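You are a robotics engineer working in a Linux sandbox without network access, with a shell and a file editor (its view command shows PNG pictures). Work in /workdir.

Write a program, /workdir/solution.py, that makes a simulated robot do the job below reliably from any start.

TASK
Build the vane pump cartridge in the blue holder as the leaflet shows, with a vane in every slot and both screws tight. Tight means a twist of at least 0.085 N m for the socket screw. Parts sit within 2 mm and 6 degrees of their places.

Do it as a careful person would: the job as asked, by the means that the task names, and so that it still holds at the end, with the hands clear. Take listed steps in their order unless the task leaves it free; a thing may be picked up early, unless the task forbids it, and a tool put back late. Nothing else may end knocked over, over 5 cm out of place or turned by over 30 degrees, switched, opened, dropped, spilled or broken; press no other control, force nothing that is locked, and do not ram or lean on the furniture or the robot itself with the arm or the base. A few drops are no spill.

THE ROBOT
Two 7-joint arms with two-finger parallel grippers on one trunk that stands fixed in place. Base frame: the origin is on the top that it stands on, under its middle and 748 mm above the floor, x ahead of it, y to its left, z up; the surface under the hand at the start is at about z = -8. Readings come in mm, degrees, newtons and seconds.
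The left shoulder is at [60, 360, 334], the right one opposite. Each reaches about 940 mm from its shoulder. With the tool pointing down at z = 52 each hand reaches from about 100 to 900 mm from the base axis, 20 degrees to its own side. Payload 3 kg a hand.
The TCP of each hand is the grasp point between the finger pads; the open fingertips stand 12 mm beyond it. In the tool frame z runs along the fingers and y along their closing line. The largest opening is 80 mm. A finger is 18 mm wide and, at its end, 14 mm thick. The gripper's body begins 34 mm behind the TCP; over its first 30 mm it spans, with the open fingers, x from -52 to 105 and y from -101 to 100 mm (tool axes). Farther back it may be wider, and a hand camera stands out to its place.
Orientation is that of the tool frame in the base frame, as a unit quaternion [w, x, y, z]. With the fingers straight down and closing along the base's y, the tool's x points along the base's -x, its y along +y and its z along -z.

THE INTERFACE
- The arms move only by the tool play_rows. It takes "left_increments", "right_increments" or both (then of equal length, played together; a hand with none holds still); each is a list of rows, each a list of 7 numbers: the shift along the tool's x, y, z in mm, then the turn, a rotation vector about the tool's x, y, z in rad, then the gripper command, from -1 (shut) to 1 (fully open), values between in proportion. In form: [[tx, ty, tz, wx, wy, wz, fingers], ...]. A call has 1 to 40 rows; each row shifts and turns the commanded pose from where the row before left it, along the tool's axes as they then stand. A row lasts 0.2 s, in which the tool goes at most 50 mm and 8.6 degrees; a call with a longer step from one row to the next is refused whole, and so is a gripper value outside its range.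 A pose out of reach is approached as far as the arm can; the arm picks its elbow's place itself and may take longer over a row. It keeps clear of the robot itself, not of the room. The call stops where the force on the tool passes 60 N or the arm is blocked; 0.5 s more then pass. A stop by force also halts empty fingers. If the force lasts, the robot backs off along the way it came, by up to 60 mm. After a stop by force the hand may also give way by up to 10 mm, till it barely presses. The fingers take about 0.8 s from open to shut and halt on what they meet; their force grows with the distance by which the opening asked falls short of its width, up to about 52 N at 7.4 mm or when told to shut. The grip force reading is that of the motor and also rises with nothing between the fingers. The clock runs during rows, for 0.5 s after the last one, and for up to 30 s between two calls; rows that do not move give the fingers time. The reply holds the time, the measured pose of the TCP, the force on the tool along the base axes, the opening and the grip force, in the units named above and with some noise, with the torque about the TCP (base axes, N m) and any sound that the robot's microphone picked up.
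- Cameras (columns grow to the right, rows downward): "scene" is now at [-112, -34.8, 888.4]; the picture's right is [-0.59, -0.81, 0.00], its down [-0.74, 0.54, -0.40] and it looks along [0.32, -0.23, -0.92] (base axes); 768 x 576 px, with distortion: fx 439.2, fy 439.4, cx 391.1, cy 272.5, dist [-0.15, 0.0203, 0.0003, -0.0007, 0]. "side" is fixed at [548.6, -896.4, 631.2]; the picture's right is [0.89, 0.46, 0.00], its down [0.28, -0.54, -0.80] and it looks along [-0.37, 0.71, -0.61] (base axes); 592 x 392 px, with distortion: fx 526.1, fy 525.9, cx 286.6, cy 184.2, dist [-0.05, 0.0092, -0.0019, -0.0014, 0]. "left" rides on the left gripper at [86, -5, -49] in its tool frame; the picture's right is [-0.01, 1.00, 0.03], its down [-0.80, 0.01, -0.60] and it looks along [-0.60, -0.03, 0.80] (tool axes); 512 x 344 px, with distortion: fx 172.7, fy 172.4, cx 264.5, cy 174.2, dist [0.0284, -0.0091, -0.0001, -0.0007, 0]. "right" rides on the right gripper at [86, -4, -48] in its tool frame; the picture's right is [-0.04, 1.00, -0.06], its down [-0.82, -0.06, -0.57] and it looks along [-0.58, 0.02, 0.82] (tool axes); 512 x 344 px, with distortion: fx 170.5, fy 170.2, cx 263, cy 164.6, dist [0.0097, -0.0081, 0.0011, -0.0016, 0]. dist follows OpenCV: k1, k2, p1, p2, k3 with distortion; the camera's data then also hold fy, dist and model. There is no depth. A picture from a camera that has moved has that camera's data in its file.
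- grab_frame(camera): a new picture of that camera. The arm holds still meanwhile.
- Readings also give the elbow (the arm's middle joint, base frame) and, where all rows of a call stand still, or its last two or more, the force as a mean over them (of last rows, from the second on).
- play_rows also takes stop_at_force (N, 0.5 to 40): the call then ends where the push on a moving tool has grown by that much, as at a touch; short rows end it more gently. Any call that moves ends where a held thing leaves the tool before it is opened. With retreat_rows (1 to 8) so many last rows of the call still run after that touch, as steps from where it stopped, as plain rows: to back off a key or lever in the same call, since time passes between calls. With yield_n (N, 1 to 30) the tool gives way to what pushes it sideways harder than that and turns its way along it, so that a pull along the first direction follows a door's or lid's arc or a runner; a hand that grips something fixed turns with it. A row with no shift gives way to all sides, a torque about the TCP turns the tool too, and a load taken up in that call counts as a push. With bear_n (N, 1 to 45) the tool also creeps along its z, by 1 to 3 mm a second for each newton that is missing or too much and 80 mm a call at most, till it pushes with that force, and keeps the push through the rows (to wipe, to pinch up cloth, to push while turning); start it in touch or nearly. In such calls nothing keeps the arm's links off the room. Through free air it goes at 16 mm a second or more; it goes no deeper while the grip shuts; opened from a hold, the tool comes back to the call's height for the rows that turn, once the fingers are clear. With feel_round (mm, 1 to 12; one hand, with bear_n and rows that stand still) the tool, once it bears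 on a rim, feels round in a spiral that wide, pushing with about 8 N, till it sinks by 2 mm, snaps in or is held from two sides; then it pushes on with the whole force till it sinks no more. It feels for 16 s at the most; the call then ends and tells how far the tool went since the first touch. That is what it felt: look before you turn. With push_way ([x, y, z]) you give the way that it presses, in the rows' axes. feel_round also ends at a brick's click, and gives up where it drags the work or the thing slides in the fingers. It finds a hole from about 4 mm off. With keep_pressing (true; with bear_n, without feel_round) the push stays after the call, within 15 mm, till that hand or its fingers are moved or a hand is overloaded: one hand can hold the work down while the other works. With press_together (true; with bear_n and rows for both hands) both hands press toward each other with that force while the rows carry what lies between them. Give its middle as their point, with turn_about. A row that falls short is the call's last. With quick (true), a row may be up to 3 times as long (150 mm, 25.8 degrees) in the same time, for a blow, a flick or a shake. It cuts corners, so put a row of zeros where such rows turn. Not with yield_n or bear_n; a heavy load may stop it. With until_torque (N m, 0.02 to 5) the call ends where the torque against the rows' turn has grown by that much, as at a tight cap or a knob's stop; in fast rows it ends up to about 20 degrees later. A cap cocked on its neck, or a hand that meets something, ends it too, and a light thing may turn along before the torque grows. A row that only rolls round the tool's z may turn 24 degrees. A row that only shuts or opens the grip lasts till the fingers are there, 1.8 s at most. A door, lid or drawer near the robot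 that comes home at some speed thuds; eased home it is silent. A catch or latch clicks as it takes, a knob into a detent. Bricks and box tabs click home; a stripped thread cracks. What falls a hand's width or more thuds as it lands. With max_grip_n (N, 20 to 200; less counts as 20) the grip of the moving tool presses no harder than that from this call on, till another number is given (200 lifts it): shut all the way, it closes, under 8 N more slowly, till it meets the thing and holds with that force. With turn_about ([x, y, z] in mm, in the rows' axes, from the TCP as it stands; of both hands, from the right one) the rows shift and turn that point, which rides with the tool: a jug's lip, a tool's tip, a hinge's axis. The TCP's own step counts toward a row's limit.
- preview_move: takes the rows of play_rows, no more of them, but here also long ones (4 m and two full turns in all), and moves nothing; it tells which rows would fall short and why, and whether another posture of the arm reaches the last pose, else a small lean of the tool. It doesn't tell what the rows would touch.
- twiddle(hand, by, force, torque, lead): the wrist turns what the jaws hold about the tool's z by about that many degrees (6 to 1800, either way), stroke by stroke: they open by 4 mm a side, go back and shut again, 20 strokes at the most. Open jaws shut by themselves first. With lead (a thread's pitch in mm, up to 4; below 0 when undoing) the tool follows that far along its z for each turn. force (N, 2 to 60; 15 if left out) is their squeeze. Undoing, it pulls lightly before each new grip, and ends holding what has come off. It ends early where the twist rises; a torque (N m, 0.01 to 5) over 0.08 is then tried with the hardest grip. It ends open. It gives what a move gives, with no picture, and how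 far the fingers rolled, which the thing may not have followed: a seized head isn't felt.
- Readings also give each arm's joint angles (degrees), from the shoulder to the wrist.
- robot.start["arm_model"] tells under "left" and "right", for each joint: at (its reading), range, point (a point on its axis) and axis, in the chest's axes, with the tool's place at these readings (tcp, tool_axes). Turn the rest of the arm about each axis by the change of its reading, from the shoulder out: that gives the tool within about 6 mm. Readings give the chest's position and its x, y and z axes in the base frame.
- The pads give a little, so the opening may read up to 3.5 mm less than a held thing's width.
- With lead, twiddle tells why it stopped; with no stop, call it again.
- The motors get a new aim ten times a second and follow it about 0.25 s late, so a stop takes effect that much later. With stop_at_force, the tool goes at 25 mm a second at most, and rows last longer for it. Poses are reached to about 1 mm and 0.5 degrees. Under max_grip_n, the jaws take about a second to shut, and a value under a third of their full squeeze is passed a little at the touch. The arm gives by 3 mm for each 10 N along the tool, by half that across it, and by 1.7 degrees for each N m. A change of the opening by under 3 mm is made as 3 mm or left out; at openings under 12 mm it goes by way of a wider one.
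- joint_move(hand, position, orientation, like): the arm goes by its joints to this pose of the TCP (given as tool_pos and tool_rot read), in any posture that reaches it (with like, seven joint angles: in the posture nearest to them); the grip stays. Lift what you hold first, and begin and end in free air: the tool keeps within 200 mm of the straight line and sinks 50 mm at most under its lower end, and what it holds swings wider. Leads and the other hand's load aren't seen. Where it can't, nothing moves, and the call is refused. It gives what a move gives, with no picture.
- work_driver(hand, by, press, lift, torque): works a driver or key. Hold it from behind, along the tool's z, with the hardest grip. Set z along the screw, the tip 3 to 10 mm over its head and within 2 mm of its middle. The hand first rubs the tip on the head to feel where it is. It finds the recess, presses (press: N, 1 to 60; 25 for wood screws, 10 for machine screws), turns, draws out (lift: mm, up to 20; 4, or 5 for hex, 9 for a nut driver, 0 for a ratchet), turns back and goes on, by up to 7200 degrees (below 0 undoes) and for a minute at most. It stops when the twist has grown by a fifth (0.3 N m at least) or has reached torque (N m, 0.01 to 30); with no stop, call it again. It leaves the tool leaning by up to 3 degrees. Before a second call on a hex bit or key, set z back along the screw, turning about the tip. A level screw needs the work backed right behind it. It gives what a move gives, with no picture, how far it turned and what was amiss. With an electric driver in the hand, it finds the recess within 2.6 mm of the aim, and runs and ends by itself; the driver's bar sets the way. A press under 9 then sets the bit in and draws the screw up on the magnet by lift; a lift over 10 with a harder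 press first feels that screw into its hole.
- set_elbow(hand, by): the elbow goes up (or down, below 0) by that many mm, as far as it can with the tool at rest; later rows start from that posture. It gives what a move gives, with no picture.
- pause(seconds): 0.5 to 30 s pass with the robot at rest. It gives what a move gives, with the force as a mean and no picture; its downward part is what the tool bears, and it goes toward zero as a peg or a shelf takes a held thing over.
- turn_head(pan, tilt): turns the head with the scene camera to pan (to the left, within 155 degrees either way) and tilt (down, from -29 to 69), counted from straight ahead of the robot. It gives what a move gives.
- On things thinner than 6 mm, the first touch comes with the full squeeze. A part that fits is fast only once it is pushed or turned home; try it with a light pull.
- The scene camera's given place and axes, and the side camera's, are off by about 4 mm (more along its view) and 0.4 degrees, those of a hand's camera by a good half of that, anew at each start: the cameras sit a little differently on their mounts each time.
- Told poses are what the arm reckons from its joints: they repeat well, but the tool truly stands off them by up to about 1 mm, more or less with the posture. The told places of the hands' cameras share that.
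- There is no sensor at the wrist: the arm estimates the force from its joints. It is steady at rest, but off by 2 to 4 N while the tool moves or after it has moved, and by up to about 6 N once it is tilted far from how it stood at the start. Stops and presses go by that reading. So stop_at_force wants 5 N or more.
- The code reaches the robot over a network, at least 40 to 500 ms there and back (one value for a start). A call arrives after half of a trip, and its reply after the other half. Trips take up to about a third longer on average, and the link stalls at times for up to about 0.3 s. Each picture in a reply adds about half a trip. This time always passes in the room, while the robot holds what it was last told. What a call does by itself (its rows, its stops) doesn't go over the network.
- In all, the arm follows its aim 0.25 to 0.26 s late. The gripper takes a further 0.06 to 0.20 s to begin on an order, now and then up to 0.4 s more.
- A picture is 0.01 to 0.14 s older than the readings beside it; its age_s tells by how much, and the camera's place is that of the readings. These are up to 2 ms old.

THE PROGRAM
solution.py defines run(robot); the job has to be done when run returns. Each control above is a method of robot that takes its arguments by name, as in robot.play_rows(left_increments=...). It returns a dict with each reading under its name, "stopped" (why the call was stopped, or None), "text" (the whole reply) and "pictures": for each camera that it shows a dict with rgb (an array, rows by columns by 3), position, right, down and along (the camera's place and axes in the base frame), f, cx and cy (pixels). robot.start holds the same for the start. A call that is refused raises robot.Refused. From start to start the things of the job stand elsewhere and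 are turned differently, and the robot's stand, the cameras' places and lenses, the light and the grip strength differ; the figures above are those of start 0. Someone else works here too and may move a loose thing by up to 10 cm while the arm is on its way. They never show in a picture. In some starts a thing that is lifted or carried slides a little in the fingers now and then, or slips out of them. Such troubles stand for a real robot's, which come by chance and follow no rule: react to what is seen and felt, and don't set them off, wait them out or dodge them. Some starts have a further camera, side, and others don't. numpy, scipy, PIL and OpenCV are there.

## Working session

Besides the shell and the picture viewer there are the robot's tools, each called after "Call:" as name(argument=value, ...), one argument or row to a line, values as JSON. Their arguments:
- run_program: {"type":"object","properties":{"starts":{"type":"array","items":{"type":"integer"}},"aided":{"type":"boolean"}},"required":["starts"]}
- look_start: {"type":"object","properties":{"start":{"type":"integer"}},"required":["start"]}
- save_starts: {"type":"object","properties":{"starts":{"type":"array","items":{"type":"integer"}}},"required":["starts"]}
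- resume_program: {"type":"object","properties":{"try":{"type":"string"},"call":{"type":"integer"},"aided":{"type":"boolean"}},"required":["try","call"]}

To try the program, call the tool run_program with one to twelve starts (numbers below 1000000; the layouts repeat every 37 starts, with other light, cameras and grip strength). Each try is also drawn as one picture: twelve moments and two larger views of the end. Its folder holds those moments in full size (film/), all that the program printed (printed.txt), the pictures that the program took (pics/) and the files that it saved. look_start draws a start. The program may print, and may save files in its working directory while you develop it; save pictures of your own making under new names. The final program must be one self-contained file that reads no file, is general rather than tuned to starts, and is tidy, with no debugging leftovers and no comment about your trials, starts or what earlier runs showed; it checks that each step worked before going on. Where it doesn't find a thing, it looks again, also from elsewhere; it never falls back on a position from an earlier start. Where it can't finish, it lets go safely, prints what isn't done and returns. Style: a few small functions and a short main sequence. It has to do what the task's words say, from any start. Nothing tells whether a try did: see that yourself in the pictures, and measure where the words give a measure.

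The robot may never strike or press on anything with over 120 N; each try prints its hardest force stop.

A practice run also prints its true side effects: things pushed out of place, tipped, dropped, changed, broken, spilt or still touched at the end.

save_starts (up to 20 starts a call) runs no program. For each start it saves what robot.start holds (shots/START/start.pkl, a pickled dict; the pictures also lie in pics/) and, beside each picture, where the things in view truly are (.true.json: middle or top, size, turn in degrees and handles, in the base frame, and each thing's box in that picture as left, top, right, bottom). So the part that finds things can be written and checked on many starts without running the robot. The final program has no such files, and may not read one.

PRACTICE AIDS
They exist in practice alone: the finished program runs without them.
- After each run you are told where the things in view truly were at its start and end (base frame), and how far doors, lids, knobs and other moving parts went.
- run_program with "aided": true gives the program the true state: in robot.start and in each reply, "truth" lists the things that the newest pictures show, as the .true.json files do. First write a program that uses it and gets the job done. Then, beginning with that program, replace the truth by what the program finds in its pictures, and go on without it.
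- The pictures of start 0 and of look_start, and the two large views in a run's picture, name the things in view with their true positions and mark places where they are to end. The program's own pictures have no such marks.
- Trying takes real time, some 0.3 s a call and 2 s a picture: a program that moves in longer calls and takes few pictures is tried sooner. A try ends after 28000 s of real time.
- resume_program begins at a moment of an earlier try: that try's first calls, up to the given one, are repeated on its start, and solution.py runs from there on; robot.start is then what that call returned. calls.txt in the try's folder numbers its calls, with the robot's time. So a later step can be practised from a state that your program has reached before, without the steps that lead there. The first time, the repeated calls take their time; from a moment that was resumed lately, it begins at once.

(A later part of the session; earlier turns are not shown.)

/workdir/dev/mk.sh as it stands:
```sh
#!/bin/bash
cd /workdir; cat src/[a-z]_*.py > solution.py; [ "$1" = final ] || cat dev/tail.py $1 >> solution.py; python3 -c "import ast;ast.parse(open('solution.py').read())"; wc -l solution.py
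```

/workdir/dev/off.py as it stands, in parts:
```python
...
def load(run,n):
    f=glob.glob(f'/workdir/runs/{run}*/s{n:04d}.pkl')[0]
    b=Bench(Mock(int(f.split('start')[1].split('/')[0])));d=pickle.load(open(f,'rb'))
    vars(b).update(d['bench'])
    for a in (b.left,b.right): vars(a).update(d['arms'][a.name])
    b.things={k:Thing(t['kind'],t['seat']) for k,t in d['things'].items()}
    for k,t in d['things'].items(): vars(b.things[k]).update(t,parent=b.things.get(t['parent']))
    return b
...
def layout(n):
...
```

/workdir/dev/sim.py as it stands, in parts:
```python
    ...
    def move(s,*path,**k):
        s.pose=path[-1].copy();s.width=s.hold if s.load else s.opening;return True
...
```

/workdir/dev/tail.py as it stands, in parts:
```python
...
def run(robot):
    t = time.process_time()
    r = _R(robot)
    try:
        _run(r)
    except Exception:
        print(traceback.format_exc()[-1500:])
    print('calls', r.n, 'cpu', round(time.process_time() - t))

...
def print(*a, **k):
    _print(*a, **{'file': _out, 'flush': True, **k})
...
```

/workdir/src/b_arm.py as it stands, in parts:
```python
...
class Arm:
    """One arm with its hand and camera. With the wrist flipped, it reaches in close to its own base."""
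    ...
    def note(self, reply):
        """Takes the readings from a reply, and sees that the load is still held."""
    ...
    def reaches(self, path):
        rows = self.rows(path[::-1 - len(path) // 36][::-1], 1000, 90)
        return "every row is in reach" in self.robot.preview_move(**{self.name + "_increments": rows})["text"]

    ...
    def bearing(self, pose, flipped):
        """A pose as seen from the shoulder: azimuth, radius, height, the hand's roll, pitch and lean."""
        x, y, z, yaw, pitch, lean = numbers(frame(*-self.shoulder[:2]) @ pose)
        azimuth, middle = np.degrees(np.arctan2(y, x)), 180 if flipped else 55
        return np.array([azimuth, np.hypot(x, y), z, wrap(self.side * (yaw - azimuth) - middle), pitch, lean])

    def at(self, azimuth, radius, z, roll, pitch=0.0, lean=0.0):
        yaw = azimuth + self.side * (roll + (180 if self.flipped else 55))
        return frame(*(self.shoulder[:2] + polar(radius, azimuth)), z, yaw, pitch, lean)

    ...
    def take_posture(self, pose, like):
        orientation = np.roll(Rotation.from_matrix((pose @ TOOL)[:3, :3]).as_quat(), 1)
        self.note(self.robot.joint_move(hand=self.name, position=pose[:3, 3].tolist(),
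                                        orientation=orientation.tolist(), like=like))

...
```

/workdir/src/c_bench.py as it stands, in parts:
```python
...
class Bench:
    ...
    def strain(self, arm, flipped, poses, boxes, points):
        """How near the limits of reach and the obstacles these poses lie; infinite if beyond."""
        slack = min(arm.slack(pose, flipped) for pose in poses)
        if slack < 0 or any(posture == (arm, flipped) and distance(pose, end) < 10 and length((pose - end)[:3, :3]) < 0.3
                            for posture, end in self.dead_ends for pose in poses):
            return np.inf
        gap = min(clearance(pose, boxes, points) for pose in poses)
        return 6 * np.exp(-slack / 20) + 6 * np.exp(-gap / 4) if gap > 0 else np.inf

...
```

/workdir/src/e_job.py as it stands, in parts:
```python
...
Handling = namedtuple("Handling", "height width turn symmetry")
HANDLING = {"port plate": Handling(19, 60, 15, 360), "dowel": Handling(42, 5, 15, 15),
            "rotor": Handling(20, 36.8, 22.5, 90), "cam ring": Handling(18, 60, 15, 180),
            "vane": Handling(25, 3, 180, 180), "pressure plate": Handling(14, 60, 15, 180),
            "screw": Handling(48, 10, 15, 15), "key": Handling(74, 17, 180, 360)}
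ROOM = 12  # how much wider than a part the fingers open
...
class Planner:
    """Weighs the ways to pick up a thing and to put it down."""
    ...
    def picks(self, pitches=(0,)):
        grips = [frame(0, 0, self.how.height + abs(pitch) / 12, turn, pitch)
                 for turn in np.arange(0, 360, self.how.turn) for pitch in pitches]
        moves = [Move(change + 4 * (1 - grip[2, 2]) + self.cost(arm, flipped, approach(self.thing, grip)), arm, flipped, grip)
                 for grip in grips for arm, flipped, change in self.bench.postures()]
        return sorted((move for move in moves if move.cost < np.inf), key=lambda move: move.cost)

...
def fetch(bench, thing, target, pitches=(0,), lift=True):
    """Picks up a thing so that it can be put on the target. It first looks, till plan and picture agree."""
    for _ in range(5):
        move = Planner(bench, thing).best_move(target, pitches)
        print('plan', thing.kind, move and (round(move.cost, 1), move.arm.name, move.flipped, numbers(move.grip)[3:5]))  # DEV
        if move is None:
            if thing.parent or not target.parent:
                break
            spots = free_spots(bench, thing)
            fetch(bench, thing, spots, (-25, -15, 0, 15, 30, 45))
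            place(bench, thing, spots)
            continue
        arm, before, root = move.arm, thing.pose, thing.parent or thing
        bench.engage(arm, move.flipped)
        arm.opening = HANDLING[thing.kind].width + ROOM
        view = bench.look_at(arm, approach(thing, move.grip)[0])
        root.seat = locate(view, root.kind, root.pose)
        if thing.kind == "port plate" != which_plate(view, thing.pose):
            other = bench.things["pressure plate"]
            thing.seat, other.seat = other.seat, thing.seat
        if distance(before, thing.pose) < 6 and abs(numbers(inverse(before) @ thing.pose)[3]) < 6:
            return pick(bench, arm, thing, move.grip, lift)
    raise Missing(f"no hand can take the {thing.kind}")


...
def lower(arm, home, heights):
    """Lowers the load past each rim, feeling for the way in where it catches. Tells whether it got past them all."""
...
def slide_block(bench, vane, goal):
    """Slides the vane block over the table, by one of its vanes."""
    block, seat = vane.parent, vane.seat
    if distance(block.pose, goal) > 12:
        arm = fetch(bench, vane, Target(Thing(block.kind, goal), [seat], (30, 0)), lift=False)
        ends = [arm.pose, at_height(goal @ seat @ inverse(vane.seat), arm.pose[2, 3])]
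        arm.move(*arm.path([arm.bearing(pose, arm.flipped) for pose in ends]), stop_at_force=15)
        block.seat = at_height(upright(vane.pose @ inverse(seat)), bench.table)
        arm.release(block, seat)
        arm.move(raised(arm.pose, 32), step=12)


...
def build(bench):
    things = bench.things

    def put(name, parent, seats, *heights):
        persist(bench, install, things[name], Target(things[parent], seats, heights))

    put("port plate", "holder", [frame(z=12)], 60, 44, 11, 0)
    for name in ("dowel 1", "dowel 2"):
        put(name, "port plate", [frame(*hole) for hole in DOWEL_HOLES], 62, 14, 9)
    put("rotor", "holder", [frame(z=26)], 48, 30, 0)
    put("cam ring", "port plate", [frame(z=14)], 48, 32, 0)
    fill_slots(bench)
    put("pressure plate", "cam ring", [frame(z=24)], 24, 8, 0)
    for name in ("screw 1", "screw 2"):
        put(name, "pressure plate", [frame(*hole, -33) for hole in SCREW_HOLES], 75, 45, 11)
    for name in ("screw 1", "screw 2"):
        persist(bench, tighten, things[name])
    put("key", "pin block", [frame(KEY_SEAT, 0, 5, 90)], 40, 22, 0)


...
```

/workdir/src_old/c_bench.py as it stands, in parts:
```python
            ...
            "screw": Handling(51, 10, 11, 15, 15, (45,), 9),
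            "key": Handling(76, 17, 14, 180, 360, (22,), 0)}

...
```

```bash
cd /workdir; python3 - <<'E'
s=open('src/e_job.py').read()
s=s.replace('[seat], (30, 0)), lift=False)','[seat], (30, 14)), lift=False)')
s=s.replace('(-25, -15, 0, 15, 30, 45)','(-25, -15, 0, 15, 30, 42, 52)')
s=s.replace('"rotor": Handling(20, 36.8, 22.5, 90)','"rotor": Handling(20, 36.8, 15, 90)')
s=s.replace('''    for name in ("screw 1", "screw 2"):
        put(name''','''    for name in ("screw 2", "screw 1"):
        put(name''')
s=s.replace('"key": Handling(74','"key": Handling(76')
open('src/e_job.py','w').write(s)
s=open('src/c_bench.py').read()
s=s.replace('if slack < 0 or any(','if slack < -12 or any(')
open('src/c_bench.py','w').write(s)
E
cat > dev/simall.sh <<'E'
#!/bin/bash
cd /workdir/dev
OMP_NUM_THREADS=1 timeout 560 python3 sim.py $(seq 0 18) | cut -c1-170 > /tmp/sim_a.txt &
OMP_NUM_THREADS=1 timeout 560 python3 sim.py $(seq 19 36) | cut -c1-170 > /tmp/sim_b.txt; wait; cat /tmp/sim_a.txt /tmp/sim_b.txt | grep -E "${1:-.}"
E
chmod +x dev/simall.sh; dev/simall.sh 'FAIL|trying|~.*~.*~'; dev/mk.sh
```

```text
0 7s LLL!roLLLF~FFFFFFR~~L~R~L~!ke!ke!ke!ke!ke!ke!ke!ke trying again: no hand can take the key FAIL no hand can take the key
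12 8s LLLL!caL!caL!caL!caL!caL!caLLRRRRRRRLLRLL trying again: the left hand finds no way to [-122. -140.   38.] trying again: the left hand finds no way to [-117. -130.  
15 8s LLLLLLLLRF~~F~~RRLRLR
17 7s LLLRRRLLLLLLLLLLLRLL trying again: the right hand finds no way to [ 39. 183.  53.] roomy [-10.4 -59.1   0.    0. ]
22 5s LR~R~~R~~L~F~FFFFFR~~R~~R~F~L~R~R~~!ke!ke!ke!ke!ke!ke!ke!ke roomy [-138.3   21.9    0.     0. ] trying again: no hand can take the key FAIL no hand can take the key
32 3s LLLLRF~FF~F~R~RRRLLLR
33 5s R~L~L!roLLLLLLLLF~FL~LLLL
1159 solution.py
```

Call:
run_program(
  starts=[2,13,18],
  aided=true,
)

```text
start 2: the program ran to its end; ended at 62 s after 44 calls; force stops 0; side effects: none; picture: runs/032_start2/film.png
truly, at the start (base frame, mm): notched port plate middle [325.0, 318.0, -3.0], turned -130.0 degrees; slotted rotor middle [251.0, 133.0, 2.0], turned 165.0 degrees; cam ring middle [212.0, -64.0, 2.0], turned -16.0 degrees; hubbed pressure plate middle [332.0, 76.0, 3.0], turned -51.0 degrees; vane middle [213.0, -169.0, 7.0], turned -134.0 degrees; vane middle [239.0, -194.0, 7.0], turned -134.0 degrees; vane middle [265.0, -218.0, 7.0], turned 50.0 degrees; vane middle [291.0, -243.0, 7.0], turned -134.0 degrees; vane middle [238.0, -143.0, 7.0], turned -134.0 degrees; vane middle [264.0, -168.0, 7.0], turned -134.0 degrees; vane middle [290.0, -192.0, 7.0], turned 46.0 degrees; vane middle [316.0, -217.0, 7.0], turned -134.0 degrees; dowel pin middle [465.0, -101.0, 18.0], turned 109.0 degrees; dowel pin middle [455.0, -134.0, 18.0], turned 75.0 degrees; socket screw middle [446.0, -167.0, 21.0], turned 77.0 degrees; socket screw middle [437.0, -199.0, 21.0], turned 38.0 degrees
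truly, at the end (base frame, mm): notched port plate middle [323.0, 186.0, -3.0], turned -116.0 degrees; slotted rotor middle [251.0, 133.0, 2.0], turned 165.0 degrees; cam ring middle [212.0, -64.0, 2.0], turned -16.0 degrees; hubbed pressure plate middle [332.0, 76.0, 3.0], turned -51.0 degrees; vane middle [213.0, -169.0, 7.0], turned -134.0 degrees; vane middle [239.0, -194.0, 7.0], turned -134.0 degrees; vane middle [265.0, -218.0, 7.0], turned 50.0 degrees; vane middle [291.0, -243.0, 7.0], turned -134.0 degrees; vane middle [238.0, -143.0, 7.0], turned -134.0 degrees; vane middle [264.0, -168.0, 7.0], turned -134.0 degrees; vane middle [290.0, -192.0, 7.0], turned 46.0 degrees; vane middle [316.0, -217.0, 7.0], turned -134.0 degrees; dowel pin middle [465.0, -101.0, 18.0], turned 109.0 degrees; dowel pin middle [455.0, -134.0, 18.0], turned 75.0 degrees; socket screw middle [446.0, -167.0, 21.0], turned 77.0 degrees; socket screw middle [437.0, -199.0, 21.0], turned 38.0 degrees

start 13: the program ran to its end; ended at 286 s after 181 calls; force stops 0; side effects: vp pin0 is still touched; picture: runs/032_start13/film.png
truly, at the start (base frame, mm): notched port plate middle [314.0, 120.0, 1.0], turned -65.0 degrees; slotted rotor middle [53.0, 100.0, 6.0], turned 20.0 degrees; cam ring middle [185.0, 1.0, 6.0], turned -50.0 degrees; hubbed pressure plate middle [452.0, 75.0, 7.0], turned -128.0 degrees; vane middle [149.0, -148.0, 11.0], turned -147.0 degrees; vane middle [169.0, -178.0, 11.0], turned -147.0 degrees; vane middle [188.0, -208.0, 11.0], turned -147.0 degrees; vane middle [208.0, -238.0, 11.0], turned -147.0 degrees; vane middle [179.0, -128.0, 11.0], turned -147.0 degrees; vane middle [199.0, -158.0, 11.0], turned -147.0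 degrees; vane middle [218.0, -188.0, 11.0], turned -147.0 degrees; vane middle [238.0, -219.0, 11.0], turned -147.0 degrees; dowel pin middle [432.0, -150.0, 22.0], turned -24.0 degrees; dowel pin middle [424.0, -183.0, 22.0], turned -21.0 degrees; socket screw middle [416.0, -217.0, 24.0], turned 111.0 degrees; socket screw middle [408.0, -250.0, 24.0], turned 135.0 degrees
truly, at the end (base frame, mm): notched port plate middle [303.0, -16.0, 13.0], turned -90.0 degrees; slotted rotor middle [53.0, 100.0, 6.0], turned 20.0 degrees; cam ring middle [185.0, 1.0, 6.0], turned -50.0 degrees; hubbed pressure plate middle [452.0, 75.0, 7.0], turned -128.0 degrees; vane middle [149.0, -148.0, 11.0], turned -147.0 degrees; vane middle [169.0, -178.0, 11.0], turned -147.0 degrees; vane middle [188.0, -208.0, 11.0], turned -147.0 degrees; vane middle [208.0, -238.0, 11.0], turned -147.0 degrees; vane middle [179.0, -128.0, 11.0], turned -147.0 degrees; vane middle [199.0, -158.0, 11.0], turned -147.0 degrees; vane middle [218.0, -188.0, 11.0], turned -147.0 degrees; vane middle [238.0, -219.0, 11.0], turned -147.0 degrees; dowel pin middle [319.0, -35.0, 87.0], turned 32.0 degrees; dowel pin middle [423.0, -184.0, 22.0], turned -21.0 degrees; socket screw middle [415.0, -217.0, 24.0], turned 111.0 degrees; socket screw middle [407.0, -250.0, 24.0], turned 135.0 degrees

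start 18: the program ran to its end; ended at 105 s after 49 calls; force stops 0; side effects: vp lower is still touched; picture: runs/032_start18/film.png
truly, at the start (base frame, mm): notched port plate middle [84.0, -179.0, 2.0], turned 112.0 degrees; slotted rotor middle [350.0, -28.0, 6.0], turned 140.0 degrees; cam ring middle [168.0, 73.0, 7.0], turned 119.0 degrees; hubbed pressure plate middle [418.0, -47.0, 8.0], turned 107.0 degrees; vane middle [175.0, -231.0, 11.0], turned -159.0 degrees; vane middle [188.0, -264.0, 11.0], turned -159.0 degrees; vane middle [201.0, -298.0, 11.0], turned -159.0 degrees; vane middle [213.0, -332.0, 11.0], turned -159.0 degrees; vane middle [208.0, -218.0, 11.0], turned -156.0 degrees; vane middle [221.0, -252.0, 11.0], turned -159.0 degrees; vane middle [234.0, -285.0, 11.0], turned -159.0 degrees; vane middle [247.0, -319.0, 11.0], turned -159.0 degrees; dowel pin middle [443.0, -216.0, 23.0], turned 98.0 degrees; dowel pin middle [438.0, -250.0, 23.0], turned 19.0 degrees; socket screw middle [432.0, -283.0, 25.0], turned -45.0 degrees; socket screw middle [427.0, -317.0, 25.0], turned 55.0 degrees
truly, at the end (base frame, mm): notched port plate middle [19.0, -586.0, 137.0], turned -145.0 degrees; slotted rotor middle [350.0, -28.0, 6.0], turned 140.0 degrees; cam ring middle [168.0, 73.0, 7.0], turned 119.0 degrees; hubbed pressure plate middle [418.0, -47.0, 8.0], turned 107.0 degrees; vane middle [175.0, -231.0, 11.0], turned -159.0 degrees; vane middle [188.0, -264.0, 11.0], turned -159.0 degrees; vane middle [201.0, -298.0, 11.0], turned -159.0 degrees; vane middle [213.0, -332.0, 11.0], turned -159.0 degrees; vane middle [208.0, -218.0, 11.0], turned -156.0 degrees; vane middle [221.0, -252.0, 11.0],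 turned -159.0 degrees; vane middle [234.0, -285.0, 11.0], turned -159.0 degrees; vane middle [247.0, -319.0, 11.0], turned -159.0 degrees; dowel pin middle [443.0, -216.0, 23.0], turned 98.0 degrees; dowel pin middle [438.0, -250.0, 23.0], turned 19.0 degrees; socket screw middle [432.0, -283.0, 25.0], turned -45.0 degrees; socket screw middle [427.0, -317.0, 25.0], turned 55.0 degrees
```

```bash
cd /workdir; for d in runs/032_*; do echo == $d; cut -c1-220 $d/out.txt | tail -32; tail -3 $d/log.txt | cut -c1-330; done
```

```text
== runs/032_start13
 INHAND [-0.8 -0.6  0.7] 0
 down 14 [ 0.8 -0.2 11.9 -0.1]
 down 14 [ 0.2 -0.8 11.9 -0.2]
trying again: the dowel does not go into its place
#171 mark holder 0.6 [-0.   0.1  0.1]
 mark port plate 0.72 [-0.5 -0.8 -1.1]
 INHAND [ 0.1 -0.3  0.9] 0
 down 14 [ 0.1 -0.4 11.8  0.1]
 down 14 [ 0.  -0.8 11.8  0. ]
Traceback (most recent call last):
  File "solution.py", line 1125, in run
    _run(r)
    ~~~~^^^
  File "solution.py", line 1077, in run
    build(bench)
    ~~~~~^^^^^^^
  File "solution.py", line 1060, in build
    put(name, "port plate", [frame(*hole) for hole in DOWEL_HOLES], 62, 14, 9)
    ~~~^^^^^^^^^^^^^^^^^^^^^^^^^^^^^^^^^^^^^^^^^^^^^^^^^^^^^^^^^^^^^^^^^^^^^^^
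  File "solution.py", line 1056, in put
    persist(bench, install, things[name], Target(things[parent], seats, heights))
    ~~~~~~~^^^^^^^^^^^^^^^^^^^^^^^^^^^^^^^^^^^^^^^^^^^^^^^^^^^^^^^^^^^^^^^^^^^^^^
  File "solution.py", line 949, in persist
    return step(bench, *arguments)
  File "solution.py", line 967, in install
    place(bench, thing, target)
    ~~~~~^^^^^^^^^^^^^^^^^^^^^^
  File "solution.py", line 897, in place
    raise Trouble(f"the {thing.kind} does not go into its place")
<run_path>.Trouble: the dowel does not go into its place

calls 181 cpu 22
179 282.9 play_rows {'right_increments': 2, 'stop_at_force': 8} [318.3, -33.9, 59.9] [0.8, -1.7, 2.7] 3.8 [27.4, 15.4, 19.8, 151.3, -22.4, 15.3, -65.9] {'stopped': "stopped in row 2 (right hand): the force on the tool changed by as much as was asked; the commanded pose now lies on the row's line, as far along as the tool got", '
180 283.9 play_rows {'right_increments': 1, 'stop_at_force': 14} [318.6, -33.7, 59.9] [0.2, -3.1, 11.0] 3.8 [27.5, 15.4, 19.8, 151.3, -22.5, 15.4, -65.8] {} 
181 285.9 play_rows {'right_increments': 5} [317.6, -35.4, 106.0] [1.0, -1.4, -0.8] 3.8 [21.5, 6.1, 28.6, 153.2, -8.7, 22.1, -76.2] {} 
== runs/032_start18
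    ~~~~~~~^^^^^^^^^^^^^^^^^^^^^^^^^^^^^^^^^^^^^^^^^^^^^^^^^^^^^^^^^^^^^^^^^^^^^^
  File "solution.py", line 949, in persist
    return step(bench, *arguments)
  File "solution.py", line 967, in install
    place(bench, thing, target)
    ~~~~~^^^^^^^^^^^^^^^^^^^^^^
  File "solution.py", line 885, in place
    bench.engage(arm, flipped)
    ~~~~~~~~~~~~^^^^^^^^^^^^^^
  File "solution.py", line 598, in engage
    arm.flip()
    ~~~~~~~~^^
  File "solution.py", line 437, in flip
    self.take_posture(self.flip_pose(), [-112, 0, 0, 158, -145, -20, 45] if self.flipped
    ~~~~~~~~~~~~~~~~~^^^^^^^^^^^^^^^^^^^^^^^^^^^^^^^^^^^^^^^^^^^^^^^^^^^^^^^^^^^^^^^^^^^
                      else [-100, -20, 0, 165, 0, 40, -90])
                      ^^^^^^^^^^^^^^^^^^^^^^^^^^^^^^^^^^^^^
  File "solution.py", line 428, in take_posture
    self.note(self.robot.joint_move(hand=self.name, position=pose[:3, 3].tolist(),
              ~~~~~~~~~~~~~~~~~~~~~^^^^^^^^^^^^^^^^^^^^^^^^^^^^^^^^^^^^^^^^^^^^^^^
                                    orientation=orientation.tolist(), like=like))
                                    ^^^^^^^^^^^^^^^^^^^^^^^^^^^^^^^^^^^^^^^^^^^^
  File "solution.py", line 1091, in g
    r = f(**a)
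           ~~~~~~~~~~~~^^
Refused: it found no way there; nothing moved

calls 49 cpu 7
46 None preview_move {'right_increments': 29}     {'every row is in reach': ''} every row is in reach
47 100.6 play_rows {'right_increments': 40} [184.7, -586.9, 139.4] [0.2, 0.9, -3.0] 59.2 [19.0, 19.1, -91.6, 153.3, -143.0, -32.9, 48.3] {} 
48 104.8 play_rows {'right_increments': 17} [20.6, -586.9, 148.6] [0.2, -0.3, -3.7] 59.2 [4.3, 12.2, -112.6, 156.6, -156.8, -30.2, 61.0] {} 
== runs/032_start2
    _run(r)
    ~~~~^^^
  File "solution.py", line 1077, in run
    build(bench)
    ~~~~~^^^^^^^
  File "solution.py", line 1058, in build
    put("port plate", "holder", [frame(z=12)], 60, 44, 11, 0)
    ~~~^^^^^^^^^^^^^^^^^^^^^^^^^^^^^^^^^^^^^^^^^^^^^^^^^^^^^^
  File "solution.py", line 1056, in put
    persist(bench, install, things[name], Target(things[parent], seats, heights))
    ~~~~~~~^^^^^^^^^^^^^^^^^^^^^^^^^^^^^^^^^^^^^^^^^^^^^^^^^^^^^^^^^^^^^^^^^^^^^^
  File "solution.py", line 949, in persist
    return step(bench, *arguments)
  File "solution.py", line 967, in install
    place(bench, thing, target)
    ~~~~~^^^^^^^^^^^^^^^^^^^^^^
  File "solution.py", line 888, in place
    aim(bench, bench.look_at(arm, over), target.parent)
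               ~~~~~~~~~~~~~^^^^^^^^^^^
  File "solution.py", line 612, in look_at
    self.travel(arm, frame(*shift * ahead) @ above)
    ~~~~~~~~~~~^^^^^^^^^^^^^^^^^^^^^^^^^^^^^^^^^^^^
  File "solution.py", line 577, in travel
    if not arm.move(*path) or distance(goal, arm.pose) > 15:
           ~~~~~~~~^^^^^^^
  File "solution.py", line 353, in move
    reply = self.note(self.robot.play_rows(**{self.name + "_increments": rows[first:first + 40]}, **options))
  File "solution.py", line 331, in note
    raise Trouble(f"the {thing.kind} slipped out of the fingers")
<run_path>.Trouble: the port plate slipped out of the fingers

calls 44 cpu 7
42 59.6 play_rows {'right_increments': 3} [325.8, 317.6, 40.0] [-0.1, 0.7, -2.7] 59.7 [52.1, 57.2, 21.8, 78.1, -24.3, 49.5, -58.9] {} 
43 None preview_move {'right_increments': 14}     {'every row is in reach': ''} every row is in reach
44 62.1 play_rows {'right_increments': 14} [311.4, 153.1, 80.5] [-0.6, 0.5, 0.4] 0.0 [35.1, 31.0, 27.8, 121.3, -26.0, 33.4, -78.5] {'stopped': 'stopped in row 8 (right hand): the held thing left the tool; the commanded pose is now the measured one', 'stopped in row 8 (right hand)': 'the held thing left the tool; the commanded po
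```

```bash
cd /workdir; cut -c1-200 runs/032_start13/out.txt | head -42; sed -i 's/print(traceback.format_exc()\[-1500:\])/print("EXC", " < ".join(f.name + ":%d" % f.lineno for f in traceback.extract_tb(sys.exc_info()[2])[::-1]), repr(sys.exc_info()[1]))/' dev/tail.py
```

```text
survey {'holde': (0.51, 306, -12, -89), 'vane ': (0.7, 196, -178, -55), 'pin b': (0.47, 412, -216, -103), 'port ': (0.7, 314, 122, -65), 'press': (0.57, 450, 78, 54), 'cam r': (0.52, 186, 6, -50), 'ro
survey {'holde': (0.51, 306, -12, -89), 'vane ': (0.7, 196, -178, -55), 'pin b': (0.47, 412, -216, -103), 'port ': (0.7, 314, 122, -65), 'press': (0.57, 450, 78, 54), 'cam r': (0.52, 186, 6, -50), 'ro
survey {'holde': (0.51, 306, -12, -89), 'vane ': (0.7, 196, -178, -55), 'pin b': (0.48, 408, -210, -103), 'port ': (0.7, 314, 122, -65), 'press': (0.57, 450, 78, 54), 'cam r': (0.52, 186, 6, -50), 'ro
#13survey {'holde': (0.51, 306, -12, -89), 'vane ': (0.7, 196, -178, -55), 'pin b': (0.48, 408, -210, -103), 'port ': (0.7, 314, 122, -65), 'press': (0.57, 450, 78, 54), 'cam r': (0.52, 186, 6, -50), 
#16survey {'holde': (0.51, 306, -12, -89), 'vane ': (0.7, 196, -178, -55), 'pin b': (0.59, 412, -224, -103), 'port ': (0.7, 314, 122, -65), 'press': (0.57, 450, 78, 54), 'cam r': (0.52, 186, 6, -50), 
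#25#29#33 locate holder 0.43 0.66 moved [ 5.  -4.5 -6.5  0. ]
calib left False [303.2 -16.   -7.2 -90. ] [ 2.1  0.9 -3.9 -0.  -0.1 -0.3] 0.71
#41#45#49 locate holder 0.55 0.64 moved [-1.6 -1.8 -1.2  0.1]
calib right False [302.5 -15.7  -6.7 -89.9] [-1.5 -0.6 -1.7  0.1  0.1 -0.2] 0.68
plan port plate (np.float64(4.0), 'right', False, array([-150.,    0.]))
#53 locate port plate 0.84 0.72 moved [ 0.3  2.7  0.  -0.2]
 bore 0.81 0.1
#61 mark holder 0.62 [ 0.3 -0.4 -0.1]
 INHAND [ 0.7 -0.1  1.1] 0
 down 44 [-0.2 -0.5 12.7 -0.4]
 down 11 [-0.1 -0.3  0.1  0.1]
#74 free z [-0.4 -0.5 -1.1  0.9]
 mark port plate 0.75 [-0.  -0.2  0.9]
 TRUE 74 [ 1.2 -0. ] 0.7 0
plan dowel (np.float64(1.4), 'right', False, array([180.,   0.]))
#77 locate pin block 0.33 0.68 moved [-8.3  3.1  0.  -0.3]
plan dowel (np.float64(1.4), 'right', False, array([180.,   0.]))
#80 locate pin block 0.31 0.68 moved [-0.1  0.   0.  -0.1]
#88 mark holder 0.56 [0.3 0.1 0. ]
 mark port plate 0.82 [ 0.1  0.1 -0.4]
 INHAND [-0.2 -0.8  1.1] 0
 down 14 [ 0.   0.2 11.9  0.3]
 down 14 [ 0.2 -0.4 11.8  0.2]
trying again: the dowel does not go into its place
#103 mark holder 0.52 [ 0.2 -0.1  0. ]
 mark port plate 0.84 [ 0.4  0.4 -0.6]
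 INHAND [-0.6 -1.   0.8] 0
 down 14 [-0.4 -0.5 12.   0.1]
 down 14 [-0.3 -0.9 11.9  0.1]
trying again: the dowel does not go into its place
#112 mark holder 0.59 [-0.3 -0.2 -0. ]
 mark port plate 0.7 [-0.2 -0.1  0.7]
 INHAND [-0.6 -1.3  1.4] 1
 down 14 [-0.5 -0.1 11.8  0. ]
 down 14 [-0.4 -0.  11.8  0.1]
trying again: the dowel does not go into its place
#125 mark holder 0.56 [ 0.2  0.  -0. ]
```

```bash
cd /workdir; cat > dev/lg.sh <<'E'
#!/bin/bash
# lg.sh RUNDIR from to : short call log
awk -v a=$2 -v b=$3 '$1>=a && $1<=b' /workdir/runs/$1*/log.txt | sed -E "s/play_rows //;s/_increments//;s/'//g;s/stopped: stopped in row [0-9]+ \([a-z]+ hand\): //;s/the force on the tool changed by as much.*/FORCE/;s/stop_at_force/saf/;s/; the commanded.*//;s/ +/ /g;s/\{every row.*/ok/" | { [ "$4" = j ] && cat || sed -E 's/\[([-0-9.]+, ){6}[-0-9.]+\] //'; } | cut -c1-${5:-210}
E
chmod +x dev/lg.sh; dev/lg.sh 032_start13 62 90
```

```text
62 None preview_move {right: 3} ok
63 123.1 {right: 3} [301.1, -16.0, 83.9] [0.1, -0.5, -2.2] 59.1 {} 
64 124.8 {right: 4, saf: 8} [302.5, -16.6, 71.0] [-2.0, -1.6, -1.6] 59.1 {} 
65 126.0 {right: 1} [302.1, -15.9, 71.2] [-0.8, -2.6, -1.0] 59.1 {} 
66 128.7 {right: 9, saf: 8} [302.7, -15.9, 36.9] [-1.2, 0.3, 0.1] 59.1 {} 
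67 129.9 {right: 1} [302.7, -15.9, 37.1] [-1.2, 0.3, 0.0] 59.1 {} 
68 131.0 {right: 1} [302.1, -16.3, 37.4] [0.9, 1.6, 0.8] 59.1 {} 
69 132.7 {right: 4, saf: 8} [302.4, -16.0, 24.3] [-0.8, -1.8, 6.5] 59.1 {} 
70 134.8 {right: 3} [302.2, -16.2, 24.3] [-1.0, 0.0, 1.7] 70.0 {} 
71 136.4 {right: 3} [301.6, -15.7, 82.7] [-1.3, 0.0, -1.0] 70.0 {} 
72 None preview_move {right: 4} ok
73 138.5 {right: 4} [279.0, 24.1, 84.4] [1.5, -0.8, 1.2] 70.0 {} 
74 None grab_frame {camera: right} {taken: } 
75 None preview_move {right: 9} ok
76 142.6 {right: 9} [435.9, -113.8, 76.4] [1.1, -0.4, 1.8] 17.1 {} 
77 None grab_frame {camera: right} {taken: } 
78 None preview_move {right: 2} ok
79 145.2 {right: 2} [441.4, -105.8, 76.7] [-1.4, -1.1, 1.0] 17.1 {} 
80 None grab_frame {camera: right} {taken: } 
81 None preview_move {right: 2} ok
82 147.8 {right: 3} [430.1, -150.5, 62.1] [0.5, -0.5, 1.7] 17.1 {} 
83 150.0 {right: 6, saf: 10} [430.9, -150.0, 40.8] [0.3, 0.9, 0.7] 17.1 {} 
84 151.7 {right: 3} [431.0, -149.9, 41.1] [1.3, 0.9, 1.4] 3.8 {} 
85 153.4 {right: 4} [430.6, -151.2, 79.2] [-0.7, 0.5, -1.7] 3.8 {} 
86 None preview_move {right: 13} ok
87 157.4 {right: 13} [250.8, 35.9, 110.7] [0.4, -0.8, 1.3] 3.8 {} 
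88 None grab_frame {camera: right} {taken: } 
89 None preview_move {right: 3} ok
90 160.0 {right: 3} [285.0, 1.7, 110.3] [-0.5, -1.3, -0.6] 3.8 {} 
```

```bash
cd /workdir/dev; cat > d3.py <<'E'
from off import *
for n in range(37):
    b=layout(n);th=b.things;s=''
    def rr(k): return '%d/%d'%tuple(a.bearing(th[k].pose,False)[1] for a in (b.left,b.right))
    def arms(k,pitches=(0,)):
        P=Planner(b,th[k]);m=[x for x in P.picks(pitches) if not x.flipped]
        c={a:min([x.cost for x in m if x.arm.name[0]==a],default=99) for a in 'lr'}
        return ''.join(a.upper() if c[a]<8 else a if c[a]<99 else '' for a in 'lr') or '-'
    for k in ('port plate','dowel 1','dowel 2','rotor','cam ring'):
        a=arms(k)
        if a.lower()==a: s+=f' {k[:3]}{k[-1]}:{a}({rr(k)})'
        del th[k]
    s+=' V '+','.join(arms(f'vane {i}') for i in range(1,9))+' '+rr('vane block')
    for i in range(1,9): del th[f'vane {i}']
    for k in ('pressure plate','screw 2','screw 1','key'):
        a=arms(k)
        if 'L' not in a: s+=f' {k[:3]}{k[-1]}:{a}'
        del th[k]
    print(n,'H',rr('holder'),s)
E
python3 d3.py
```

```text
0 H 617/258  rotr:-(631/150) V R,R,-,-,R,R,r,- 858/267 scr2:R keyy:R
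1 H 587/339  V L,L,l,-,L,L,l,- 764/200 scr2:lR keyy:R
2 H 463/407  V -,-,LR,LR,Lr,L,L,L 589/263
3 H 498/310  V LR,Lr,LR,LR,L,L,L,L 711/252 pree:R
4 H 394/401  rotr:-(338/385) V -,l,L,L,-,-,-,L 584/182
5 H 557/325  V R,lR,LR,LR,R,lR,LR,LR 756/354 keyy:lR
6 H 418/445  V Lr,LR,LR,LR,L,Lr,LR,LR 526/281 pree:R
7 H 599/329  V R,R,lR,LR,R,R,R,l 811/305
8 H 395/440  V L,Lr,LR,LR,L,L,LR,LR 509/267
9 H 615/306  rotr:-(383/344) V R,lR,LR,LR,R,R,lR,LR 782/381
10 H 472/377  V L,L,L,Lr,l,L,L,L 557/213
11 H 540/305  V R,LR,LR,LR,R,LR,LR,LR 744/328
12 H 573/335  camg:-(460/318) V R,R,R,LR,R,R,R,LR 773/411
13 H 445/426  V L,L,L,Lr,L,L,L,L 559/221
14 H 523/285  V L,L,L,L,L,L,L,- 701/197 pree:lR
15 H 581/332  V lR,lr,L,l,R,R,-,- 789/265
16 H 481/403  V L,L,L,Lr,-,-,L,L 668/207
17 H 436/343  V L,L,L,L,L,l,-,- 578/167
18 H 535/325  V L,L,L,L,L,L,L,L 652/173 keyy:lR
19 H 419/455  V l,L,Lr,LR,-,L,L,LR 560/237
20 H 483/351  V L,L,L,L,L,L,L,L 649/172
21 H 467/379  rotr:-(423/299) V L,l,Lr,LR,L,L,L,Lr 607/228
22 H 573/246  V r,-,-,l,-,-,-,l 832/210 scr2:R scr1:R keyy:R
23 H 401/415  V -,-,L,L,-,-,-,L 576/189
24 H 588/304  V R,R,LR,LR,R,lR,LR,LR 776/338 scr2:R keyy:R
25 H 447/388  V -,-,-,L,-,-,-,L 560/168
26 H 461/408  pore:-(134/603) V L,L,L,L,-,-,L,L 620/179
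27 H 617/294  V -,-,LR,LR,R,R,lR,LR 776/354 keyy:R
28 H 556/291  V L,L,L,L,-,-,L,L 576/188 scr2:r keyy:R
29 H 563/285  V L,L,Lr,lR,L,LR,LR,LR 724/270
30 H 467/329  V -,-,-,L,-,-,-,L 547/179 pree:R
31 H 464/378  V L,L,L,-,L,L,L,- 657/187
32 H 586/296  V R,R,R,l,R,R,r,- 834/284 keyy:lR
33 H 560/258  rotr:-(376/348) V lR,Lr,L,L,lr,L,L,L 739/232
34 H 608/312  pore:l(789/207) V R,R,lR,LR,R,R,lR,LR 791/343 keyy:R
35 H 446/436  V L,L,Lr,LR,-,L,L,Lr 523/237
36 H 443/392  V -,L,L,Lr,L,L,L,L 559/210
```

```bash
cd /workdir; cat dev/kin.py; grep -h joint_move runs/0*/log.txt | sed -E "s/'//g" | cut -c1-330 | head -12; ls runs/032_start18; python3 -c "
import pickle;s=pickle.load(open('shots/18/start.pkl','rb'));print(s['arm_model']['right']['range'])"
```

```text
from lib0 import *
from scipy.optimize import least_squares
def rot(a,t):
    K=np.array([[0,-a[2],a[1]],[a[2],0,-a[0]],[-a[1],a[0],0]]);return np.eye(3)+np.sin(t)*K+(1-np.cos(t))*K@K
def fk(m,q):
    R=np.eye(3);t=np.array([0,0,334.]);pts=[]
    for a,p,d in zip(m['axis'],np.array(m['point']),np.radians(np.array(q)-m['at'])):
        pts.append(R@p+t);M=rot(a,d);t=t+R@(p-M@p);R=R@M
    return R@m['tcp']+t,R@np.array(m['tool_axes']).T,np.array(pts)
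if __name__=='__main__':
    m=pickle.load(open('../shots/0/start.pkl','rb'))['arm_model']['right'];lo,hi=np.array(m['range']).T
    for r in (160,200,250,300,400):
      for z in (20,90,150):
        q=np.array([0,10,0,160,0,15,0.]);print(r,z,end=': ')
        for phi in (180,150,120,90,60,30,0):
            if phi==180:q=np.array([0,10,0,160,180,-15,0.])
            W=np.array([60+r-88*np.cos(np.radians(phi)),-360+88*np.sin(np.radians(phi)),z+207])
            def res(q):
                p,R,pts=fk(m,q);return np.r_[p-[60+r,-360,z],200*(R-DOWN).ravel(),(pts[4]-W)*.3]
            s=least_squares(res,q,max_nfev=60)
            if s.cost<1:
                q=s.x;mg=np.minimum(q-lo,hi-q)[:6];e=fk(m,q)[2][3]
                print(f'{phi}:[{mg.min():.0f}j{mg.argmin()+1} q5={q[4]:.0f} q7={q[6]:.0f} ez{e[2]:.0f}]',end=' ')
        print()
278 461.2 joint_move {hand: right, position: [381.0, -299.2, 399.5], like: [5, -45, 0, 146, 0, 77, 0], orientation: [-0.0029999835001360015, 0.0009999945000453744, 0.9999945000453746, -0.0009999945000453748]} [380.8, -299.4, 399.1] [-1.1, 0.7, -0.7] 67.7 [5.3, -42.6, 4.2, 146.9, 3.1, 76.0, 7.6] {} 
278 461.2 joint_move {hand: right, position: [381.0, -299.2, 399.5], like: [5, -45, 0, 146, 0, 77, 0], orientation: [-0.0029999835001360015, 0.0009999945000453744, 0.9999945000453746, -0.0009999945000453748]} [380.8, -299.4, 399.1] [-1.1, 0.7, -0.7] 67.7 [5.3, -42.6, 4.2, 146.9, 3.1, 76.0, 7.6] {} 
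287 484.5 joint_move {hand: right, position: [380.6, -299.7, 400.9], like: [5, -45, 0, 146, 0, 77, 0], orientation: [1.2246432967370278e-16, 0.0009999975000093747, 0.9999975000093749, -0.00199999500001875]} [381.0, -299.8, 401.1] [1.0, 0.8, -0.5] 67.7 [5.1, -43.0, 4.4, 147.0, 3.0, 75.8, 7.7] {} 
300 512.5 joint_move {hand: right, position: [378.1, -299.9, 399.8], like: [5, -45, 0, 146, 0, 77, 0], orientation: [0.00299997900022062, 0.000999993000073499, 0.9999930000734992, -0.0019999860001469983]} [377.9, -299.6, 399.9] [0.7, -0.2, -0.7] 67.7 [5.4, -43.7, 4.4, 147.6, 2.9, 75.8, 7.9] {} 
303 523.7 joint_move {hand: right, position: [19.96091913660603, -586.3057831928079, 150.0], like: [-112, 0, 0, 158, -145, -20, 45], orientation: [6.099933241728101e-17, 0.08715574274765815, 0.9961946980917454, -5.336750069161485e-18]} [19.9, -586.2, 150.6] [-0.5, -0.2, -1.4] 67.7 [9.9, 10.4, -116.7, 156.1, -161.3, -29.9, 66.4] 
316 520.2 joint_move {hand: right, position: [380, -300, 400], like: [5, -45, 0, 146, 0, 77, 0], orientation: [0, 0, 1, 0]} [379.8, -299.9, 400.1] [-0.6, -0.2, -1.2] 67.7 [4.9, -43.2, 4.6, 147.2, 3.2, 75.8, 7.2] {} 
36 72.2 joint_move {hand: right, position: [20.06091913660603, -586.5057831928078, 150.0], orientation: [6.099933241728101e-17, 0.08715574274765815, 0.9961946980917454, -5.336750069161485e-18], like: [-112, 0, 0, 158, -145, -20, 45]} [19.8, -586.4, 150.0] [0.1, 1.0, -0.9] 80.1 [10.6, 10.2, -117.5, 156.3, -161.2, -29.6, 66.4] {} 
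calls.txt
film
film.png
log.txt
out.txt
pics
printed.txt
s0033.pkl
solution.py
v0009.pkl
v0013.pkl
v0017.pkl
v0025.pkl
v0029.pkl
v0033.pkl
v0040.pkl
[[-164.0, 164.0], [-99.0, 99.0], [-164.0, 164.0], [6.0, 174.0], [-164.0, 164.0], [-33.0, 179.0], [-209.0, 119.0]]
```

```bash
cd /workdir; dev/lg.sh 032_start18 34 38 j 250; cat > dev/x1.py <<'E'
def _run(robot):
    a = Arm.__new__(Arm); a.robot=robot; a.name='right'; a.side=1; a.shoulder=np.array([60,-360,334.]); a.opening=0; a.flipped=True; a.load=None
    a.note(robot.start)
    def go(fl, b, like):
        old=a.flipped; a.flipped=fl; t=time.time()
        try:
            a.take_posture(a.at(*b), like); print('OK ', fl, b, like, np.round(a.joints), a.width, robot.last['clock'], round(time.time()-t)); return True
        except robot.Refused as e:
            print('REF', fl, b, like, e, round(time.time()-t)); a.flipped=old; return False
    N=[((-100,340,200,35),[0,0,-100,165,0,40,-90]),((-100,320,150,-55),[-100,-20,0,165,0,40,0]),((-100,330,150,35),[-100,-20,0,165,0,40,-90]),((-100,310,110,0),[-100,-20,0,165,0,40,-55]),((-100,400,200,35),[-100,-20,0,165,0,40,-90])]
    F=[((-100,230,150,-90),[-112,0,0,158,-145,-20,45]),((-100,240,110,-90),[-112,0,0,158,-145,-20,45]),((-100,210,130,-110),[-112,0,0,158,-145,-20,65])]
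    for i in range(5):
        for k in range(5):
            if go(False,*N[(i+k)%5]): break
        else: return
        for k in range(3):
            if go(True,*F[(i+k)%3]): break
E
dev/mk.sh dev/x1.py
```

```text
34 None preview_move {right: 35} ok
35 67.7 {right: 35} [0.9, -694.1, 200.4] [-0.3, 0.6, 0.0] 80.1 [-73.9, -26.7, -30.0, 164.7, -20.0, 40.7, -75.6] {} 
36 72.2 joint_move {hand: right, position: [20.06091913660603, -586.5057831928078, 150.0], orientation: [6.099933241728101e-17, 0.08715574274765815, 0.9961946980917454, -5.336750069161485e-18], like: [-112, 0, 0, 158, -145, -20, 45]} [19.8, -586.4, 1
37 None preview_move {right: 21} ok
38 81.8 {right: 40} [81.4, -166.2, 59.6] [1.4, 0.4, -1.3] 72.1 [109.0, 9.9, -40.1, 164.9, -139.8, -9.6, -38.5] {} 
1176 solution.py
```

Call:
resume_program(
  try="032_start18",
  call=48,
  aided=true,
)

```text
start 18: the program ran to its end; ended at 107 s after 5 calls; force stops 0; side effects: vp lower is still touched; picture: runs/033_start18/film.png
truly, at the start (base frame, mm): notched port plate middle [84.0, -179.0, 2.0], turned 112.0 degrees; slotted rotor middle [350.0, -28.0, 6.0], turned 140.0 degrees; cam ring middle [168.0, 73.0, 7.0], turned 119.0 degrees; hubbed pressure plate middle [418.0, -47.0, 8.0], turned 107.0 degrees; vane middle [175.0, -231.0, 11.0], turned -159.0 degrees; vane middle [188.0, -264.0, 11.0], turned -159.0 degrees; vane middle [201.0, -298.0, 11.0], turned -159.0 degrees; vane middle [213.0, -332.0, 11.0], turned -159.0 degrees; vane middle [208.0, -218.0, 11.0], turned -156.0 degrees; vane middle [221.0, -252.0, 11.0], turned -159.0 degrees; vane middle [234.0, -285.0, 11.0], turned -159.0 degrees; vane middle [247.0, -319.0, 11.0], turned -159.0 degrees; dowel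 pin middle [443.0, -216.0, 23.0], turned 98.0 degrees; dowel pin middle [438.0, -250.0, 23.0], turned 19.0 degrees; socket screw middle [432.0, -283.0, 25.0], turned -45.0 degrees; socket screw middle [427.0, -317.0, 25.0], turned 55.0 degrees
truly, at the end (base frame, mm): notched port plate middle [19.0, -586.0, 137.0], turned -145.0 degrees; slotted rotor middle [350.0, -28.0, 6.0], turned 140.0 degrees; cam ring middle [168.0, 73.0, 7.0], turned 119.0 degrees; hubbed pressure plate middle [418.0, -47.0, 8.0], turned 107.0 degrees; vane middle [175.0, -231.0, 11.0], turned -159.0 degrees; vane middle [188.0, -264.0, 11.0], turned -159.0 degrees; vane middle [201.0, -298.0, 11.0], turned -159.0 degrees; vane middle [213.0, -332.0, 11.0], turned -159.0 degrees; vane middle [208.0, -218.0, 11.0], turned -156.0 degrees; vane middle [221.0, -252.0, 11.0], turned -159.0 degrees; vane middle [234.0, -285.0, 11.0], turned -159.0 degrees; vane middle [247.0, -319.0, 11.0], turned -159.0 degrees; dowel pin middle [443.0, -216.0, 23.0], turned 98.0 degrees; dowel pin middle [438.0, -250.0, 23.0], turned 19.0 degrees; socket screw middle [432.0, -283.0, 25.0], turned -45.0 degrees; socket screw middle [427.0, -317.0, 25.0], turned 55.0 degrees
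```

```bash
cd /workdir; cat runs/033*/out.txt
```

```text
REF False (-100, 340, 200, 35) [0, 0, -100, 165, 0, 40, -90] it found no way there; nothing moved 0
REF False (-100, 320, 150, -55) [-100, -20, 0, 165, 0, 40, 0] it found no way there; nothing moved 0
REF False (-100, 330, 150, 35) [-100, -20, 0, 165, 0, 40, -90] it found no way there; nothing moved 0
REF False (-100, 310, 110, 0) [-100, -20, 0, 165, 0, 40, -55] it found no way there; nothing moved 1
REF False (-100, 400, 200, 35) [-100, -20, 0, 165, 0, 40, -90] it found no way there; nothing moved 1
calls 5 cpu 0
```

```bash
cd /workdir; sed -i "s/a.opening=0;/a.opening=80 if robot.start['right_width']>70 else 0;/" dev/x1.py; dev/mk.sh dev/x1.py
```

```text
1176 solution.py
```

Call:
resume_program(
  try="032_start18",
  call=36,
)

```text
start 18: the program ran to its end; ended at 119 s after 10 calls; force stops 0; side effects: none; picture: runs/034_start18/film.png
truly, at the start (base frame, mm): notched port plate middle [84.0, -179.0, 2.0], turned 112.0 degrees; slotted rotor middle [350.0, -28.0, 6.0], turned 140.0 degrees; cam ring middle [168.0, 73.0, 7.0], turned 119.0 degrees; hubbed pressure plate middle [418.0, -47.0, 8.0], turned 107.0 degrees; vane middle [175.0, -231.0, 11.0], turned -159.0 degrees; vane middle [188.0, -264.0, 11.0], turned -159.0 degrees; vane middle [201.0, -298.0, 11.0], turned -159.0 degrees; vane middle [213.0, -332.0, 11.0], turned -159.0 degrees; vane middle [208.0, -218.0, 11.0], turned -156.0 degrees; vane middle [221.0, -252.0, 11.0], turned -159.0 degrees; vane middle [234.0, -285.0, 11.0], turned -159.0 degrees; vane middle [247.0, -319.0, 11.0], turned -159.0 degrees; dowel pin middle [443.0, -216.0, 23.0], turned 98.0 degrees; dowel pin middle [438.0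, -250.0, 23.0], turned 19.0 degrees; socket screw middle [432.0, -283.0, 25.0], turned -45.0 degrees; socket screw middle [427.0, -317.0, 25.0], turned 55.0 degrees
truly, at the end (base frame, mm): notched port plate middle [84.0, -179.0, 2.0], turned 112.0 degrees; slotted rotor middle [350.0, -28.0, 6.0], turned 140.0 degrees; cam ring middle [168.0, 73.0, 7.0], turned 119.0 degrees; hubbed pressure plate middle [418.0, -47.0, 8.0], turned 107.0 degrees; vane middle [175.0, -231.0, 11.0], turned -159.0 degrees; vane middle [188.0, -264.0, 11.0], turned -159.0 degrees; vane middle [201.0, -298.0, 11.0], turned -159.0 degrees; vane middle [213.0, -332.0, 11.0], turned -159.0 degrees; vane middle [208.0, -218.0, 11.0], turned -156.0 degrees; vane middle [221.0, -252.0, 11.0], turned -159.0 degrees; vane middle [234.0, -285.0, 11.0], turned -159.0 degrees; vane middle [247.0, -319.0, 11.0], turned -159.0 degrees; dowel pin middle [443.0, -216.0, 23.0], turned 98.0 degrees; dowel pin middle [438.0, -250.0, 23.0], turned 19.0 degrees; socket screw middle [432.0, -283.0, 25.0], turned -45.0 degrees; socket screw middle [427.0, -317.0, 25.0], turned 55.0 degrees
```

```bash
cd /workdir; cat runs/034*/out.txt
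```

```text
OK  False (-100, 340, 200, 35) [0, 0, -100, 165, 0, 40, -90] [-47. -40. -60. 162. -46.  51. -57.] 80.1 76.2 2
OK  True (-100, 230, 150, -90) [-112, 0, 0, 158, -145, -20, 45] [  11.   10. -117.  156. -162.  -30.   67.] 80.1 80.3 2
OK  False (-100, 320, 150, -55) [-100, -20, 0, 165, 0, 40, 0] [-107.  -18.    9.  170.    6.   27.   -4.] 80.1 85.3 2
OK  True (-100, 240, 110, -90) [-112, 0, 0, 158, -145, -20, 45] [ -44.    8.  -62.  154. -161.  -23.   66.] 80.1 90.3 3
OK  False (-100, 330, 150, 35) [-100, -20, 0, 165, 0, 40, -90] [-97. -16.  -4. 169.  -2.  27. -88.] 80.1 95.2 2
OK  True (-100, 210, 130, -110) [-112, 0, 0, 158, -145, -20, 65] [  -4.   19. -109.  163. -141.  -29.   60.] 80.1 99.8 3
OK  False (-100, 310, 110, 0) [-100, -20, 0, 165, 0, 40, -55] [-103.  -10.    3.  172.    2.   17.  -56.] 80.1 104.2 2
OK  True (-100, 230, 150, -90) [-112, 0, 0, 158, -145, -20, 45] [  10.   10. -117.  156. -162.  -30.   67.] 80.1 109.1 3
OK  False (-100, 400, 200, 35) [-100, -20, 0, 165, 0, 40, -90] [-97. -13.  -3. 155.  -1.  37. -89.] 80.1 113.9 3
OK  True (-100, 240, 110, -90) [-112, 0, 0, 158, -145, -20, 45] [ -47.    8.  -58.  154. -163.  -23.   69.] 80.1 118.8 3
calls 10 cpu 0
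```

```bash
cd /workdir; python3 - <<'E'
s=open('dev/x1.py').read()
s=s[:s.index('    N=[')]+'''    LN=[-100,-20,0,165,0,40,-90];LF=[-112,0,0,158,-145,-20,45]
    def mv(*b):
        ok=a.reaches([a.at(*b)]); 
        if ok: a.move(a.at(*b))
        print('MV',b,ok,np.round(a.joints),a.width)
    go(True,(-100,240,110,-90),LF)
    for b in ((-100,270,70,-90),(-100,290,40,-90),(-100,290,40,-125)):
        mv(*b)
        if go(False,(-100,330,100,35),LN) or go(False,(-100,330,40,35),LN): break
'''
open('dev/x1.py','w').write(s)
E
dev/mk.sh dev/x1.py
```

```text
1177 solution.py
```

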